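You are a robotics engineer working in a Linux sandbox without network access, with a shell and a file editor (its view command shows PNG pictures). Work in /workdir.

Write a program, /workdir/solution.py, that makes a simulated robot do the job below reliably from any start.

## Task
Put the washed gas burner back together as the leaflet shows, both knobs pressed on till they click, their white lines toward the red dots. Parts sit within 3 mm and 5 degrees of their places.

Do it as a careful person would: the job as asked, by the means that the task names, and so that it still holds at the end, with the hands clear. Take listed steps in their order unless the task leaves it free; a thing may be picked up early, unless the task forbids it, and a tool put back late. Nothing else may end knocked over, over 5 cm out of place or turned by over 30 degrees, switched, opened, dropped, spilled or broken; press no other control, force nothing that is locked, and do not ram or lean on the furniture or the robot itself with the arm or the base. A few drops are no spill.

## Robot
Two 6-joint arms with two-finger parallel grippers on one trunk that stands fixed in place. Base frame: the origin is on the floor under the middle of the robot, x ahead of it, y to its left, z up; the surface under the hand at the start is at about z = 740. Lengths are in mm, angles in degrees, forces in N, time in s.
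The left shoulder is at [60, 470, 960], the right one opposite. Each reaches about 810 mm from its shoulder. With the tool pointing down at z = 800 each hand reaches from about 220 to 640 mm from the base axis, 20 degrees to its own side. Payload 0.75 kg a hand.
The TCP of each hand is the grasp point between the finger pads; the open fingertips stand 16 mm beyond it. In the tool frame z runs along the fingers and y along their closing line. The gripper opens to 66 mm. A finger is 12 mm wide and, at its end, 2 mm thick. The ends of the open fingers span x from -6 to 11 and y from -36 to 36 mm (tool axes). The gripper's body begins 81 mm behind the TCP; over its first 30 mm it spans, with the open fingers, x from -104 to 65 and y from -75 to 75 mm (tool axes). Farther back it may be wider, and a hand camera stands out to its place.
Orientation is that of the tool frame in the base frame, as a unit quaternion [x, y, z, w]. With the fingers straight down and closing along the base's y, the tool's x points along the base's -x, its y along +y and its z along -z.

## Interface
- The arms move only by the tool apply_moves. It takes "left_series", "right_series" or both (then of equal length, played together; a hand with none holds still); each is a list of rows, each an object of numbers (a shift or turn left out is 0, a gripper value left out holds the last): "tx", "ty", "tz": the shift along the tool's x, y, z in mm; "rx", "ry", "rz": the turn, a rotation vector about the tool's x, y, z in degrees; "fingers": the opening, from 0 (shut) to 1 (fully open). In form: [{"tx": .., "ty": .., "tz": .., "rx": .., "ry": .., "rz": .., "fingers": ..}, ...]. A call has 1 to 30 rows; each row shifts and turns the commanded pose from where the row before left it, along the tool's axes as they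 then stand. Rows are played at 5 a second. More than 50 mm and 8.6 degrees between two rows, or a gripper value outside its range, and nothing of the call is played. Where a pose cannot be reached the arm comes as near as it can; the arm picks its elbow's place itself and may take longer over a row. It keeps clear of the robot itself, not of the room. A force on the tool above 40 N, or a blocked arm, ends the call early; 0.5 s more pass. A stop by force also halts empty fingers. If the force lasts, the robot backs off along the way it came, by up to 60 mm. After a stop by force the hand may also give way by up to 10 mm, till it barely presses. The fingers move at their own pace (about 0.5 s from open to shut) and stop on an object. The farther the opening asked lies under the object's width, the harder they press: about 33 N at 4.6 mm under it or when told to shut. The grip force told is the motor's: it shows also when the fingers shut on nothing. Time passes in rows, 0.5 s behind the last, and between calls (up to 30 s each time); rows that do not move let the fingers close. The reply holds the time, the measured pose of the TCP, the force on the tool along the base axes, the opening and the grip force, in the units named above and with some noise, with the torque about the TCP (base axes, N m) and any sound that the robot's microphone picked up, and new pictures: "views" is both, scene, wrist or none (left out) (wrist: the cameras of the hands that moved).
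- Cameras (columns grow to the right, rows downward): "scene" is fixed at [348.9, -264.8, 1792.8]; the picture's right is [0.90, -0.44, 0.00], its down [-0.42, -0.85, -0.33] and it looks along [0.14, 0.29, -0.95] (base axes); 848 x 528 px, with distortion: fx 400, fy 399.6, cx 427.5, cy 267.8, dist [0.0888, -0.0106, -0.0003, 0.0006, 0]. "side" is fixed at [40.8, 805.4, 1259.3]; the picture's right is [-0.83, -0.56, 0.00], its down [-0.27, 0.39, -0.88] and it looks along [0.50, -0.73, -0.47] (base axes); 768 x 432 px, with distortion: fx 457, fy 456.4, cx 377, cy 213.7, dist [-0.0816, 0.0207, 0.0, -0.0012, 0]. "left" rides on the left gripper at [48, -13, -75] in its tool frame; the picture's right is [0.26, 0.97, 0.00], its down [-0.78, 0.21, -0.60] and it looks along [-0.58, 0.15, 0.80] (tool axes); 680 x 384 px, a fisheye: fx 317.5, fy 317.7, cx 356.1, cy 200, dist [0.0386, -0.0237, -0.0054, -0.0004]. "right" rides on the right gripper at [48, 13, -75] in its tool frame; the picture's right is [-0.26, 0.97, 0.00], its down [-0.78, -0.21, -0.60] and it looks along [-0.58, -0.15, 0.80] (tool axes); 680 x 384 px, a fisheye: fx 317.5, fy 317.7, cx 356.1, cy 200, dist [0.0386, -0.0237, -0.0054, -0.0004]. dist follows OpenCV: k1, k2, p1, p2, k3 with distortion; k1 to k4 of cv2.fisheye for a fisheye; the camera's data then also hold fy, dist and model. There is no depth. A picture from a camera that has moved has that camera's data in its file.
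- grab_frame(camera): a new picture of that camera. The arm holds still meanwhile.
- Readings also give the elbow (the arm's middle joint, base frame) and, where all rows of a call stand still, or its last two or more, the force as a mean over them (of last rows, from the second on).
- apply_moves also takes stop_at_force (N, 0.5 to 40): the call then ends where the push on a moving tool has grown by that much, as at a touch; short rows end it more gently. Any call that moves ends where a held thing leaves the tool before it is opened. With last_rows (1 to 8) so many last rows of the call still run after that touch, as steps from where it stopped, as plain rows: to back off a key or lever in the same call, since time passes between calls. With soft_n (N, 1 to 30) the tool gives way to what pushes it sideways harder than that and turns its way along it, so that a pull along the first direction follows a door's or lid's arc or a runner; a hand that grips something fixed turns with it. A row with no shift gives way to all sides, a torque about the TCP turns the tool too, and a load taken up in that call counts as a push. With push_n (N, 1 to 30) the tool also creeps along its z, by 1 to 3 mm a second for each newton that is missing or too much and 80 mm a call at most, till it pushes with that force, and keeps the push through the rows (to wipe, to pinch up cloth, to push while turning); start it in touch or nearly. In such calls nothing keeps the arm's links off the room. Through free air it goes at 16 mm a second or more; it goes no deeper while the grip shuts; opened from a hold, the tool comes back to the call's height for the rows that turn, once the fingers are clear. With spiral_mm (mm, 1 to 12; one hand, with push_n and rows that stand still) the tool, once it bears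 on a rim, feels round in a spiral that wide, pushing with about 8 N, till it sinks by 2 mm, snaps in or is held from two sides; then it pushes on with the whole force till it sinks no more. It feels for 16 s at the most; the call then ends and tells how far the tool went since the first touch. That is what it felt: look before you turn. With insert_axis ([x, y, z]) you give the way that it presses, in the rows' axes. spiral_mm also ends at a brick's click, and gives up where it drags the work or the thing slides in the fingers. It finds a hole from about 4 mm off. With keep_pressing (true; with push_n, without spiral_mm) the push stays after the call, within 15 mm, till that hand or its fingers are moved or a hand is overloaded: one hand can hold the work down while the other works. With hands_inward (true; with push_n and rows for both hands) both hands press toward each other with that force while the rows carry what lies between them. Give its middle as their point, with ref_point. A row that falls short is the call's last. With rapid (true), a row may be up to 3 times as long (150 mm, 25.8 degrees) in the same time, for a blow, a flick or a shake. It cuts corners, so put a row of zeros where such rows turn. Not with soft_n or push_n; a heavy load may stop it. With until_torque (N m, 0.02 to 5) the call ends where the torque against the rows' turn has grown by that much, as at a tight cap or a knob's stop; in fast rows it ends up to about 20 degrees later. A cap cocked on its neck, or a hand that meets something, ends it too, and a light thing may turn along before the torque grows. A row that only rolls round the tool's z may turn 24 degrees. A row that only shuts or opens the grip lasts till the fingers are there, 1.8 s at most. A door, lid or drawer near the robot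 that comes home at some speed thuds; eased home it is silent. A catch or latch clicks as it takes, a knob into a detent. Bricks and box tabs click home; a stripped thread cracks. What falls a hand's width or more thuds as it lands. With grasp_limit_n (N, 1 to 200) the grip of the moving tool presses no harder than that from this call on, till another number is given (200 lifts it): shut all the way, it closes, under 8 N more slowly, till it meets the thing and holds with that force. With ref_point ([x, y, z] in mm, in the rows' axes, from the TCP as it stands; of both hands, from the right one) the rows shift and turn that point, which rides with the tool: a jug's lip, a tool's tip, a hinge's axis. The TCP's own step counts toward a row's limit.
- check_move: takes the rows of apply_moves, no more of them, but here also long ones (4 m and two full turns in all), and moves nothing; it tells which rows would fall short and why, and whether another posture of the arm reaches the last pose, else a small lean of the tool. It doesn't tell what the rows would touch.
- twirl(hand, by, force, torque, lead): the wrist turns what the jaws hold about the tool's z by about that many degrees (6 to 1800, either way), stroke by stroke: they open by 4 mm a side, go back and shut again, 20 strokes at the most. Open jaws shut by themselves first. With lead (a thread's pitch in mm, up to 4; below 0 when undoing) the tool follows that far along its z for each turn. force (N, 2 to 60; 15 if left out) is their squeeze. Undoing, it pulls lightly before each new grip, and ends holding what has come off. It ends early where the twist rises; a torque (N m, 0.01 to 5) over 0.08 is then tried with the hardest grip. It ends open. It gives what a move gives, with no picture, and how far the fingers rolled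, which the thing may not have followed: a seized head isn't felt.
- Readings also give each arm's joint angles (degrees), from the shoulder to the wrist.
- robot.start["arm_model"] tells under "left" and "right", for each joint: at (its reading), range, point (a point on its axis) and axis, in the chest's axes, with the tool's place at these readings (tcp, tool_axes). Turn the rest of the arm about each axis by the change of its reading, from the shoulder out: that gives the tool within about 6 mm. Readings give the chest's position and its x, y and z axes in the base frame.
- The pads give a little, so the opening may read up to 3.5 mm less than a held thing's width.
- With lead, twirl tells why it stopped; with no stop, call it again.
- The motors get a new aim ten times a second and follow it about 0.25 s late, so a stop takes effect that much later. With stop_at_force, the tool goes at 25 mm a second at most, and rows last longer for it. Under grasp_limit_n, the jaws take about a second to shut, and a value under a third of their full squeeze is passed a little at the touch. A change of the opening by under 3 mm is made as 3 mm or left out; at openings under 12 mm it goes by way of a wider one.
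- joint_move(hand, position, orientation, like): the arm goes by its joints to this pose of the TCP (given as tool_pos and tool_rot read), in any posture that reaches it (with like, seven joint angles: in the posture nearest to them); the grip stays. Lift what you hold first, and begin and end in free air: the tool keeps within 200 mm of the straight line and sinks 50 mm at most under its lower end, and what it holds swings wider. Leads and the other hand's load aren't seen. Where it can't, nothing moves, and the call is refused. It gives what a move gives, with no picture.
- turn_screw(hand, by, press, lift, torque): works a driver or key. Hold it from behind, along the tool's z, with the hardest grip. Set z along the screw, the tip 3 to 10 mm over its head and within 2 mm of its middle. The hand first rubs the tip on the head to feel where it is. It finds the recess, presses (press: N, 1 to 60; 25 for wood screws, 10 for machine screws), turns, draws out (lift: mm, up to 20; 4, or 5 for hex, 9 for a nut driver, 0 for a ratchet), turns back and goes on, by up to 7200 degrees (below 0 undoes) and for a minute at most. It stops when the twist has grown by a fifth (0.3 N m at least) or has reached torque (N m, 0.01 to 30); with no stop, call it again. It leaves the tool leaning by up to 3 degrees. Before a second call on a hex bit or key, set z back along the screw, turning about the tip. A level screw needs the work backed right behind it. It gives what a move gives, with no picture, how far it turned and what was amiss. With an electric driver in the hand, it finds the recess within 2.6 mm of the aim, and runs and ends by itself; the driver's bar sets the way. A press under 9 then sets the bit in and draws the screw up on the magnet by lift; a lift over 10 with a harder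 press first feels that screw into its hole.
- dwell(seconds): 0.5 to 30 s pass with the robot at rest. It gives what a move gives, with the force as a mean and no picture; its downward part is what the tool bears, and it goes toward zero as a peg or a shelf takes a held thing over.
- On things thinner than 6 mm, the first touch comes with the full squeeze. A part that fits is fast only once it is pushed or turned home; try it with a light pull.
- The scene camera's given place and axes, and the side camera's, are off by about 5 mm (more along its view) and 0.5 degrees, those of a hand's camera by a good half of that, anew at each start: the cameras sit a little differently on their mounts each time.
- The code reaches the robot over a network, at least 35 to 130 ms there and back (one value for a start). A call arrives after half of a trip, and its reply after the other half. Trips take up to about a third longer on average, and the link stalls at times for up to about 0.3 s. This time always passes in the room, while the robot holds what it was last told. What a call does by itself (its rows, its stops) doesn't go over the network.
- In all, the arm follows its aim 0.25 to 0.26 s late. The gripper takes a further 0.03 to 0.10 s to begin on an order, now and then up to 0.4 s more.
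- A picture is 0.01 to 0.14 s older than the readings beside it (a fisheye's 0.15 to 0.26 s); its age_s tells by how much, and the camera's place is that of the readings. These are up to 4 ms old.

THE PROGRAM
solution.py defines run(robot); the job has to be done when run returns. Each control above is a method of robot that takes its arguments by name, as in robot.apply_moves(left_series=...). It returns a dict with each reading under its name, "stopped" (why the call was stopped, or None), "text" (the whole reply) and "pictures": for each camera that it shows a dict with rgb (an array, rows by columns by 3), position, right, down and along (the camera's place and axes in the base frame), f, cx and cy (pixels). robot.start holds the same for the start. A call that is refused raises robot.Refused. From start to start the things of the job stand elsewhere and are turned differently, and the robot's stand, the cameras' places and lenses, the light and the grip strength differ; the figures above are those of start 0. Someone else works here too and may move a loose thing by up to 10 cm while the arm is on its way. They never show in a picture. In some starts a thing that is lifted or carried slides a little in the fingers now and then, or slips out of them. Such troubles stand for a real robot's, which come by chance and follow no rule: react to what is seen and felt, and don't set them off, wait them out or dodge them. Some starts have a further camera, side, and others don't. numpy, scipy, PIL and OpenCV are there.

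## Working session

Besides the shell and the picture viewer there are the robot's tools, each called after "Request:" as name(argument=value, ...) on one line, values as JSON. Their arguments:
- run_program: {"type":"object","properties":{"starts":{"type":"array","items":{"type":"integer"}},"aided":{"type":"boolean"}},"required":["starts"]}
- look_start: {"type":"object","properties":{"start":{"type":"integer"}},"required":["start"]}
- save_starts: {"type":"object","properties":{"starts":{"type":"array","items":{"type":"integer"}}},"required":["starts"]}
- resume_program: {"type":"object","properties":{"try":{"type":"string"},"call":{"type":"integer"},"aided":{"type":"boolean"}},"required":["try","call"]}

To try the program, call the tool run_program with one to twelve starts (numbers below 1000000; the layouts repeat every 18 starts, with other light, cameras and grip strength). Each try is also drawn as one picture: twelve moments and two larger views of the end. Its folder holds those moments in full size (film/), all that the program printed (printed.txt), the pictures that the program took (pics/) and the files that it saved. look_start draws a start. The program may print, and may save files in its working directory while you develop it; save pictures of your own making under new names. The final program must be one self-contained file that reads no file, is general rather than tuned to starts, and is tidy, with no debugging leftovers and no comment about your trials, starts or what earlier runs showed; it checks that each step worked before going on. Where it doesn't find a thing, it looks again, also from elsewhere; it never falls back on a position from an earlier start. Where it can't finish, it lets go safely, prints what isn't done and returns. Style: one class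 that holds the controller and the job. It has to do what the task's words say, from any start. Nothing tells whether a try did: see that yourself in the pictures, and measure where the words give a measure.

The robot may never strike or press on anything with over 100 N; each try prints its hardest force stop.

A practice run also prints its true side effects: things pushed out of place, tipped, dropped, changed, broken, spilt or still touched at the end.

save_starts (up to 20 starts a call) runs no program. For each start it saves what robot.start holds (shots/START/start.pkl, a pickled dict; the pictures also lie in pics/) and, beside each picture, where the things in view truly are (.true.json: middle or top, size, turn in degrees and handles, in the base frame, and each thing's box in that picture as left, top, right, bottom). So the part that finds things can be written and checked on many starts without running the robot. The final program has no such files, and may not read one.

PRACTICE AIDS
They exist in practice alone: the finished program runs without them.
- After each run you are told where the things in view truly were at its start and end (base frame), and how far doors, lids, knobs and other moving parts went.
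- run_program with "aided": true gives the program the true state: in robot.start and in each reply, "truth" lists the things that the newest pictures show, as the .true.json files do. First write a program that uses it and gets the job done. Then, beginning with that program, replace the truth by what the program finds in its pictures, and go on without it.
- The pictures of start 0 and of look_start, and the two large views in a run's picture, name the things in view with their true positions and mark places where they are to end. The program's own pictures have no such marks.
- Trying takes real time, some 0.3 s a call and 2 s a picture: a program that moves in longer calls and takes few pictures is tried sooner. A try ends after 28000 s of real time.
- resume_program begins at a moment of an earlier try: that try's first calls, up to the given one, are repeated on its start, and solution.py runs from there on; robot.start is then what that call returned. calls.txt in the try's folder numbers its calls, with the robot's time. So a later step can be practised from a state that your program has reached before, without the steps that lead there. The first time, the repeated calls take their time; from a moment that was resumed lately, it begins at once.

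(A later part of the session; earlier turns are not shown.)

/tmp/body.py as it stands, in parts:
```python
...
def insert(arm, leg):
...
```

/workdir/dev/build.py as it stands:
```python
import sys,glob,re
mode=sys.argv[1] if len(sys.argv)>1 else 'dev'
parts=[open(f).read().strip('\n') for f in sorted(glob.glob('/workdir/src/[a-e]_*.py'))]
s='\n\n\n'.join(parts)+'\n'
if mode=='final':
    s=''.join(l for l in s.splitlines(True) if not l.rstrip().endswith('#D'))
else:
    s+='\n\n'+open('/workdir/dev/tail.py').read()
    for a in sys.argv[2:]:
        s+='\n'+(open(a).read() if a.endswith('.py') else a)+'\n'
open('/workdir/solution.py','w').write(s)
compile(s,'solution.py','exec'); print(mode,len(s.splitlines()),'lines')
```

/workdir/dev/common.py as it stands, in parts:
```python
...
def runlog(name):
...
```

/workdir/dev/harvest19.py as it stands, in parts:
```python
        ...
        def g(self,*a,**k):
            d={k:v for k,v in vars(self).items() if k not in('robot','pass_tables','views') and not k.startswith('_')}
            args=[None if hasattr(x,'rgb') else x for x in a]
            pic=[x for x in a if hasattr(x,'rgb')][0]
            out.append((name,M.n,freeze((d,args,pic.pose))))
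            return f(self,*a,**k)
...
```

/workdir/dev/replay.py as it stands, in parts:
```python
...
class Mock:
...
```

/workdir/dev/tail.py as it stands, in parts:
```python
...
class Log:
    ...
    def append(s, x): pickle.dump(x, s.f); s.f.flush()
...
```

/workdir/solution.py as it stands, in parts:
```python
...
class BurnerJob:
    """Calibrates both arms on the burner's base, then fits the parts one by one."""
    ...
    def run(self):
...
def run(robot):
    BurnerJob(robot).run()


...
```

View /workdir/runs/043_start2023/film.png

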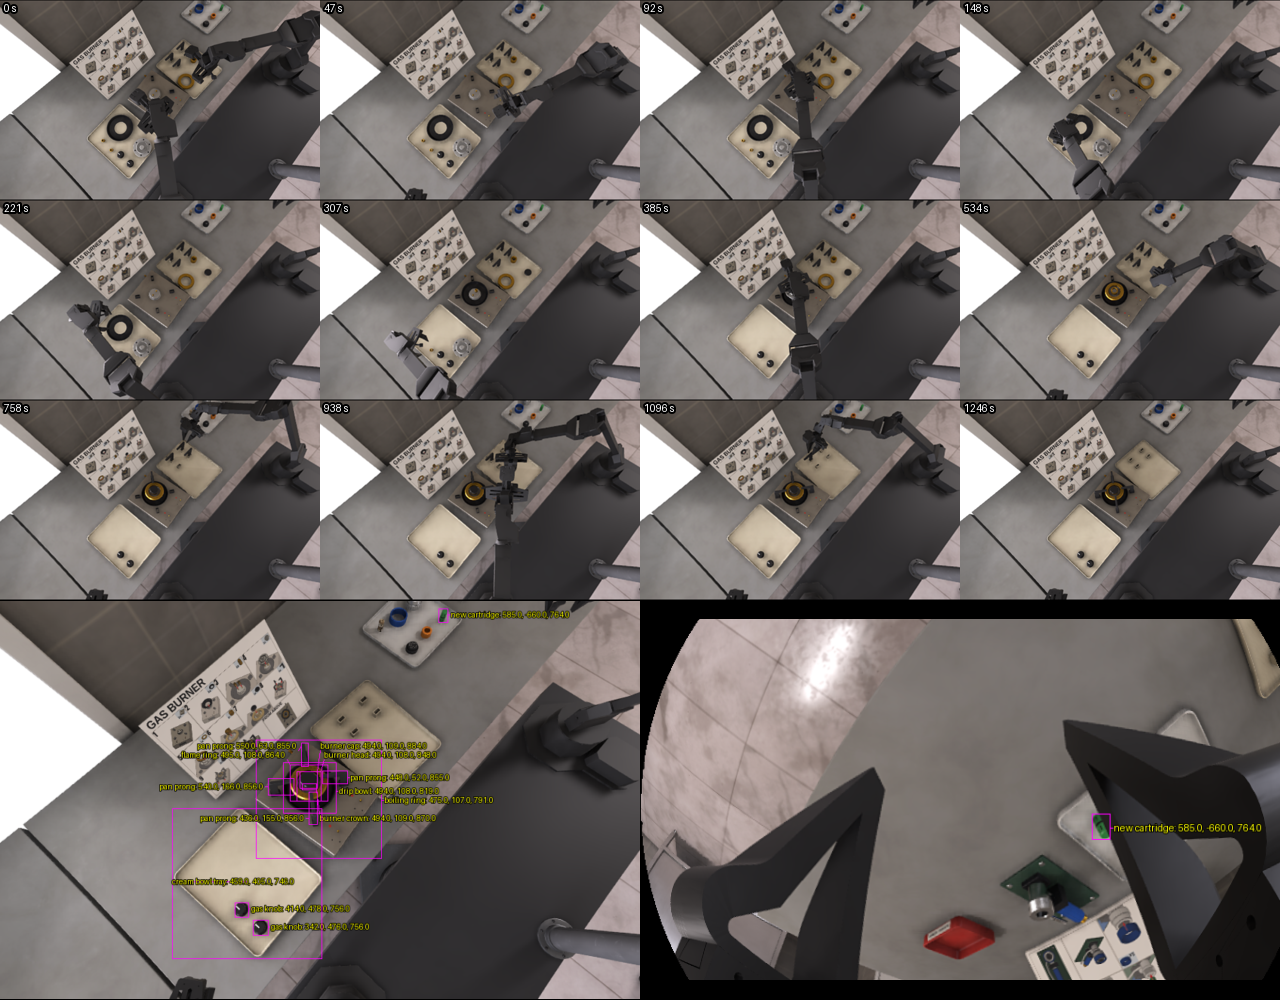

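```bash
cd /workdir && grep -E "SETBACK|MOVE|tray [01]\.[0-9]+ [01]\." runs/043_start2023/notes.txt | cut -c1-90; python dev/build.py final && cp solution.py dev/final_v15.py && rm -rf src_v15 && cp -r src src_v15; awk 'length>100' solution.py | wc -l; grep -nE "say\(|checkpoint|#D|open\(|pickle|truth" solution.py; diff dev/final_v14.py solution.py; ls runs/03[0259]_*/log.pks | xargs ls -la | awk '{print $5,$9}'
cat > dev/t_final.py <<'E'
import sys,pickle
sys.path.insert(0,'/workdir')
from replay import *
import importlib.util
spec=importlib.util.spec_from_file_location('sol','/workdir/solution.py'); sol=importlib.util.module_from_spec(spec); spec.loader.exec_module(sol)
L=runlog(sys.argv[1]); M=Mock(L)
orig=sol.BurnerJob._lifts_tray
def spy(self,*a):
    r=orig(self,*a); print('  tray check at call',M.n,r,flush=True); return r
sol.BurnerJob._lifts_tray=spy
try: sol.run(M); print('returned at',M.n,'of',len(L)-1)
except Done as e: print('Done',e,M.n,len(L)-1)
E
cd dev; export OMP_NUM_THREADS=1; (timeout 500 python t_final.py 035_start2000 > f1.log 2>&1 &) ; (timeout 500 python t_final.py 032_start1125 > f2.log 2>&1 &)
```

```text
   9  1054 MOVE pan prong _pick right 14.20 88 35.00 q [ 31.92  28.66  83.69   4.61  43.7 
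  34  1088 tray 0.99 0.56 1.00 147
  43  1098 SETBACK the pan prong is jammed in its holder
  45  1102 MOVE pan prong _pick right 14.19 61 35.00 q [ 30.93  29.57  81.89   5.41  44.4 
  69  1129 tray 0.97 0.95 0.54 161
  69  1129 MOVE pan prong _pass left 10.09 174 75.00 q [ 32.99 -15.63 115.75  -0.    79.79
  96  1185 MOVE pan prong _put left 4.67 174 75.00 q [ -47.9    26.07   55.81  -26.7    79
final 1988 lines
0
1740c1740,1741
<         if not self._measure(part, self._look(arm)):
---
>         before = self._look(arm)
>         if not self._measure(part, before):
1745c1746
<         start = self._tool(arm)
---
>         start, stood = self._tool(arm), part.pose
1749c1750,1771
<         self._measure_held(arm, self._look(arm))
---
>         after = self._look(arm)
>         self._measure_held(arm, after)
>         if kind is PRONG and tilt(stood) < 20 and self._lifts_tray(part, stood, before, after):
>             self._set_back(arm, stood)
>             raise Setback(f'the {kind.name} is jammed in its holder')
> 
>     def _lifts_tray(self, part, stood, before, after):
>         """Whether a tray that lay flat before a prong was drawn up now hangs on that prong."""
>         tray, screens = self.trays[part.tray], self._screens(TRAY)
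>         lay, lies = (hunt(picture, TRAY, tray, spread([3, 3, 1, 0.3, 0.3, 1]), screens)
>                      for picture in (before, after))
>         sway = spread([2, 2, 2, 4, 4, 2], shift(between(tray, stood)[:3, 3]))
>         hangs = hunt(after, TRAY, part.pose @ between(stood, tray), sway, screens)
>         return hangs.count > 50 and min(lay.quality, hangs.quality) > lies.quality + 0.22
> 
>     def _set_back(self, arm, stood):
>         """Lowers a part that was just lifted to where it stood, and lets it go."""
>         part = arm.held
>         goal = shift((stood - part.pose)[:3, 3]) @ self._tool(arm)
>         self._creep(arm, goal, part.grip[:3, 3], DOWN)
>         self._withdraw(arm, part.hold, part.hold.approach)
>         self._suppose(part, stood)
52218242 runs/030_start1003/log.pks
51780628 runs/030_start1036/log.pks
49507602 runs/030_start1100/log.pks
46899979 runs/030_start1104/log.pks
44348320 runs/030_start1107/log.pks
71118437 runs/030_start1115/log.pks
14301903 runs/032_start1115/log.pks
20254799 runs/032_start1118/log.pks
21123850 runs/032_start1125/log.pks
23660423 runs/032_start1132/log.pks
57955495 runs/035_start2000/log.pks
49320385 runs/035_start2007/log.pks
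17040173 runs/039_start2000/log.pks
31668993 runs/039_start2010/log.pks
21962850 runs/039_start2011/log.pks
30546592 runs/039_start2013/log.pks
21065393 runs/039_start2015/log.pks
30621244 runs/039_start2016/log.pks
```

```bash
cd /workdir && python - <<'E'
import cv2,numpy as np,glob
ims=[]
for s in (2033,2034,2019,2020,2021,2022,2024,2026,2027):
    f=sorted(glob.glob(f'runs/040_start{s}/film/*.png'))[-1]; im=cv2.imread(f)
    im=cv2.resize(im[60:340,100:460],None,fx=1.4,fy=1.4,interpolation=cv2.INTER_CUBIC); im=(255*(im/255.)**0.8).astype(np.uint8)
    cv2.putText(im,str(s),(4,16),0,0.6,(0,255,255),2); ims.append(im)
cv2.imwrite('v/g.png',np.vstack([np.hstack(ims[i:i+3]) for i in (0,3,6)]))
E
ls runs/040_start2034/pics/*.png | xargs -n1 basename | sort -n | sed -n 20,50p | tr '\n' ' '
```

```text
066_left.png 069_left.png 071_left.png 073_left.png 076_left.png 082_right.png 085_right.png 087_right.png 089_right.png 097_left.png 100_left.png 113_left.png 116_left.png 130_left.png 135_left.png 137_left.png 141_left.png 155_left.png 157_left.png 168_left.png 182_left.png 186_left.png 189_left.png 191_left.png 202_left.png 205_left.png 217_left.png 221_left.png 223_left.png 226_left.png 238_left.png 
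```

View /workdir/v/g.png

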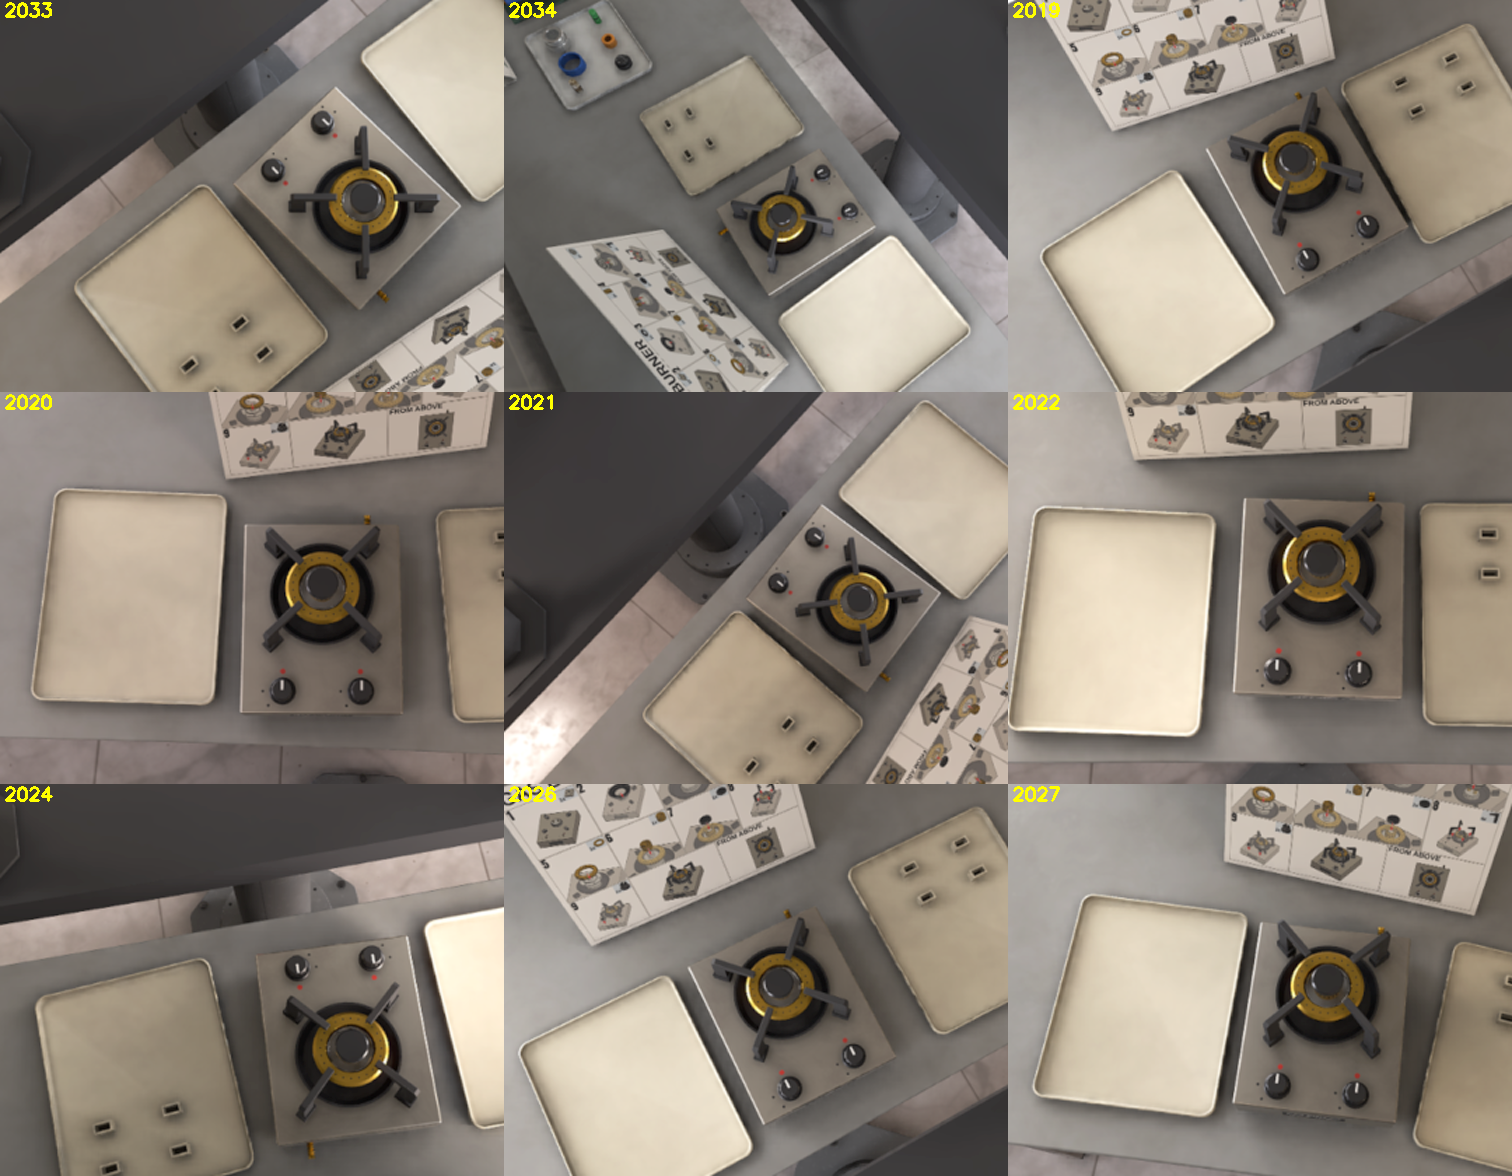

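```bash
cd /workdir && Z=0.75 C=3 dev/pf 040_start2034 186 189 191 221 223 226; cat > /tmp/m.py <<'E'
import numpy as np
R={2033:((470,-37,-85),[(489,-36),(489,-35),(489,-34),(489,-35),(490,-34)],[(546,-83,-40),(433,13,142),(538,21,50),(442,-92,-130)],[(347,7,-84),(356,-102,-87)]),
2034:((526,70,-91),[(545,69),(546,70),(546,70),(546,70),(546,71)],[(596,16,-46),(493,123,134),(491,19,-136),(597,120,44)],[(408,127,-91),(406,17,-91)]),
2019:((475,-8,-90),[(495,-8),(494,-8),(495,-8),(495,-7),(495,-7)],[(547,-61,-45),(442,44,134),(441,-60,-135),(547,44,45)],[(356,-63,-92),(356,47,-91)]),
2020:((475,111,-88),[(495,111),(494,111),(494,111),(495,111),(495,112)],[(549,61,-43),(440,162,136),(443,57,-133),(544,165,47)],[(358,52,-88),(355,162,-88)]),
2021:((489,1,-87),[(509,1),(509,3),(510,3),(509,3),(509,3)],[(564,-48,-42),(453,52,138),(460,-52,-132),(558,57,49)],[(367,49,-87),(374,-61,-89)]),
2022:((470,-47,-92),[(490,-49),(490,-48),(491,-48),(491,-47),(491,-47)],[(540,-101,-47),(439,5,133),(435,-99,-137),(544,3,43)],[(353,11,-91),(350,-99,-92)]),
2024:((465,55,-93),[(484,53),(484,54),(484,54),(485,55),(485,55)],[(534,-2,-47),(436,108,132),(430,5,-138),(539,103,42)],[(349,116,-93),(343,6,-92)]),
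2026:((450,-32,-92),[(469,-33),(470,-32),(470,-32),(470,-32),(470,-31)],[(519,-85,-47),(419,22,132),(522,18,43),(416,-83,-137)],[(333,27,-92),(329,-83,-93)]),
2027:((568,65,-89),[(587,66),(587,66),(587,66),(588,66),(588,66)],[(640,14,-45),(534,118,138),(536,13,-134),(639,119,46)],[(448,119,-89),(449,9,-90)])}
for s,((x,y,a),rounds,prongs,knobs) in R.items():
    t=np.radians(a+90); u=np.array([np.cos(t),np.sin(t)]); v=np.array([-u[1],u[0]]); c=np.array([x,y])+19.3*u
    e1=max(np.linalg.norm(np.array(p)-c) for p in rounds)
    e2=max(min(np.linalg.norm(np.array(p[:2])-c-75*np.array([np.cos(t+np.radians(k)),np.sin(t+np.radians(k))])) for k in (45,135,-45,-135)) for p in prongs)
    a2=max(abs((p[2]-a)%90-45) for p in prongs)
    e3=max(min(np.linalg.norm(np.array(p[:2])-(np.array([x,y])-119*u+k*55*v)) for k in (1,-1)) for p in knobs); a3=max(abs(p[2]-a) for p in knobs)
    print(s,'round %.1f prong %.1f mm %d deg knob %.1f mm %d deg'%(e1,e2,a2,e3,a3))
E
python /tmp/m.py; for d in runs/040_*; do echo -n "${d#*start}: scene pics $(ls $d/pics/*scene.png | wc -l), pics $(grep -c grab $d/calls.txt); "; done; echo; sleep 100; cat dev/f1.log dev/f2.log
```

```text
2033 round 1.5 prong 1.3 mm 2 deg knob 0.5 mm 2 deg
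2034 round 1.5 prong 2.9 mm 0 deg knob 0.1 mm 0 deg
2019 round 1.2 prong 1.3 mm 1 deg knob 0.0 mm 2 deg
2020 round 1.0 prong 2.1 mm 1 deg knob 0.9 mm 0 deg
2021 round 2.0 prong 2.6 mm 1 deg knob 1.3 mm 2 deg
2022 round 1.8 prong 2.3 mm 0 deg knob 1.5 mm 1 deg
2024 round 1.2 prong 2.6 mm 1 deg knob 0.4 mm 1 deg
2026 round 1.8 prong 2.9 mm 1 deg knob 0.2 mm 1 deg
2027 round 1.0 prong 1.8 mm 2 deg knob 1.4 mm 1 deg
2019: scene pics 2, pics 125; 2020: scene pics 2, pics 124; 2021: scene pics 2, pics 137; 2022: scene pics 2, pics 135; 2023: scene pics 2, pics 137; 2024: scene pics 2, pics 124; 2026: scene pics 2, pics 128; 2027: scene pics 2, pics 117; 2033: scene pics 2, pics 125; 2034: scene pics 2, pics 121; 
  tray check at call 419 False
  tray check at call 479 False
  tray check at call 526 False
  tray check at call 610 False
  tray check at call 812 False
The burner is assembled.
returned at 860 of 860
Done diverged at 55: apply_moves vs grab_frame 55 113
```

View /workdir/v/f.png

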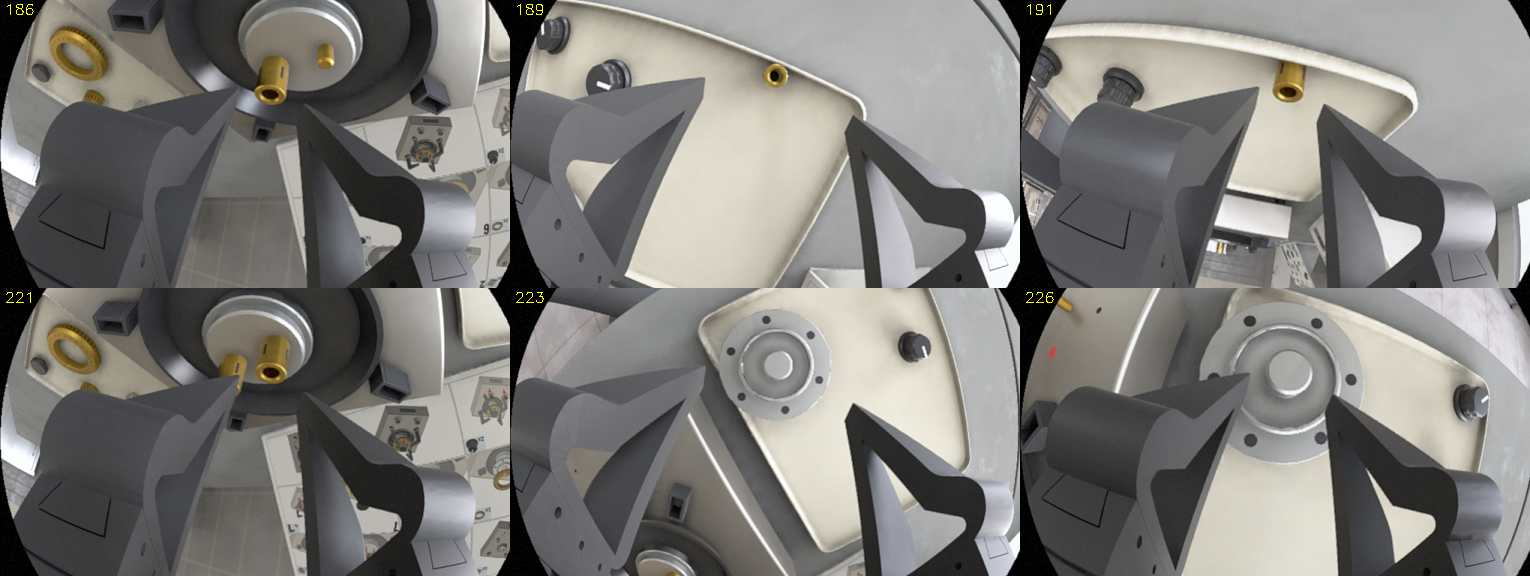

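```bash
cd /workdir && cmp solution.py dev/final_v15.py && python -c "import solution; print('imports ok')" && head -28 solution.py && tail -4 solution.py && grep -nE "^class |^import|^from" solution.py; grep -niE "trial|start [0-9]|earlier run|debug|todo" solution.py; pgrep -af "t_final|t_tray"
```

```text
imports ok
"""Puts the washed gas burner back together in the order of its leaflet.

Lengths are in mm and angles in degrees. A pose is a 4 x 4 matrix, a twist is a shift followed by
a rotation vector, and the covariance of a pose is that of a twist in the thing's own axes.
Things are found and measured by laying the outlines of their shapes on the edges in a picture.
"""
from contextlib import suppress
from itertools import chain, product
from types import SimpleNamespace as Record

import cv2
import numpy as np
from scipy.spatial import cKDTree
from scipy.spatial.transform import Rotation

# ------------------------------------------------------------------------------------------ poses


def shift(*xyz):
    xyz = np.asarray(xyz[0] if len(xyz) == 1 else xyz, float)
    pose = np.tile(np.eye(4), xyz.shape[:-1] + (1, 1))
    pose[..., :3, 3] = xyz
    return pose


def turn(axis, degrees):
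    angle = np.radians(degrees)
    i, j = {'x': (1, 2), 'y': (2, 0), 'z': (0, 1)}[axis]


def run(robot):
    BurnerJob(robot).run()
7:from contextlib import suppress
8:from itertools import chain, product
9:from types import SimpleNamespace as Record
11:import cv2
12:import numpy as np
13:from scipy.spatial import cKDTree
14:from scipy.spatial.transform import Rotation
844:class Setback(Exception):
849:class Halt(Setback):
853:class DeadEnd(Setback):
858:class BurnerJob:
```

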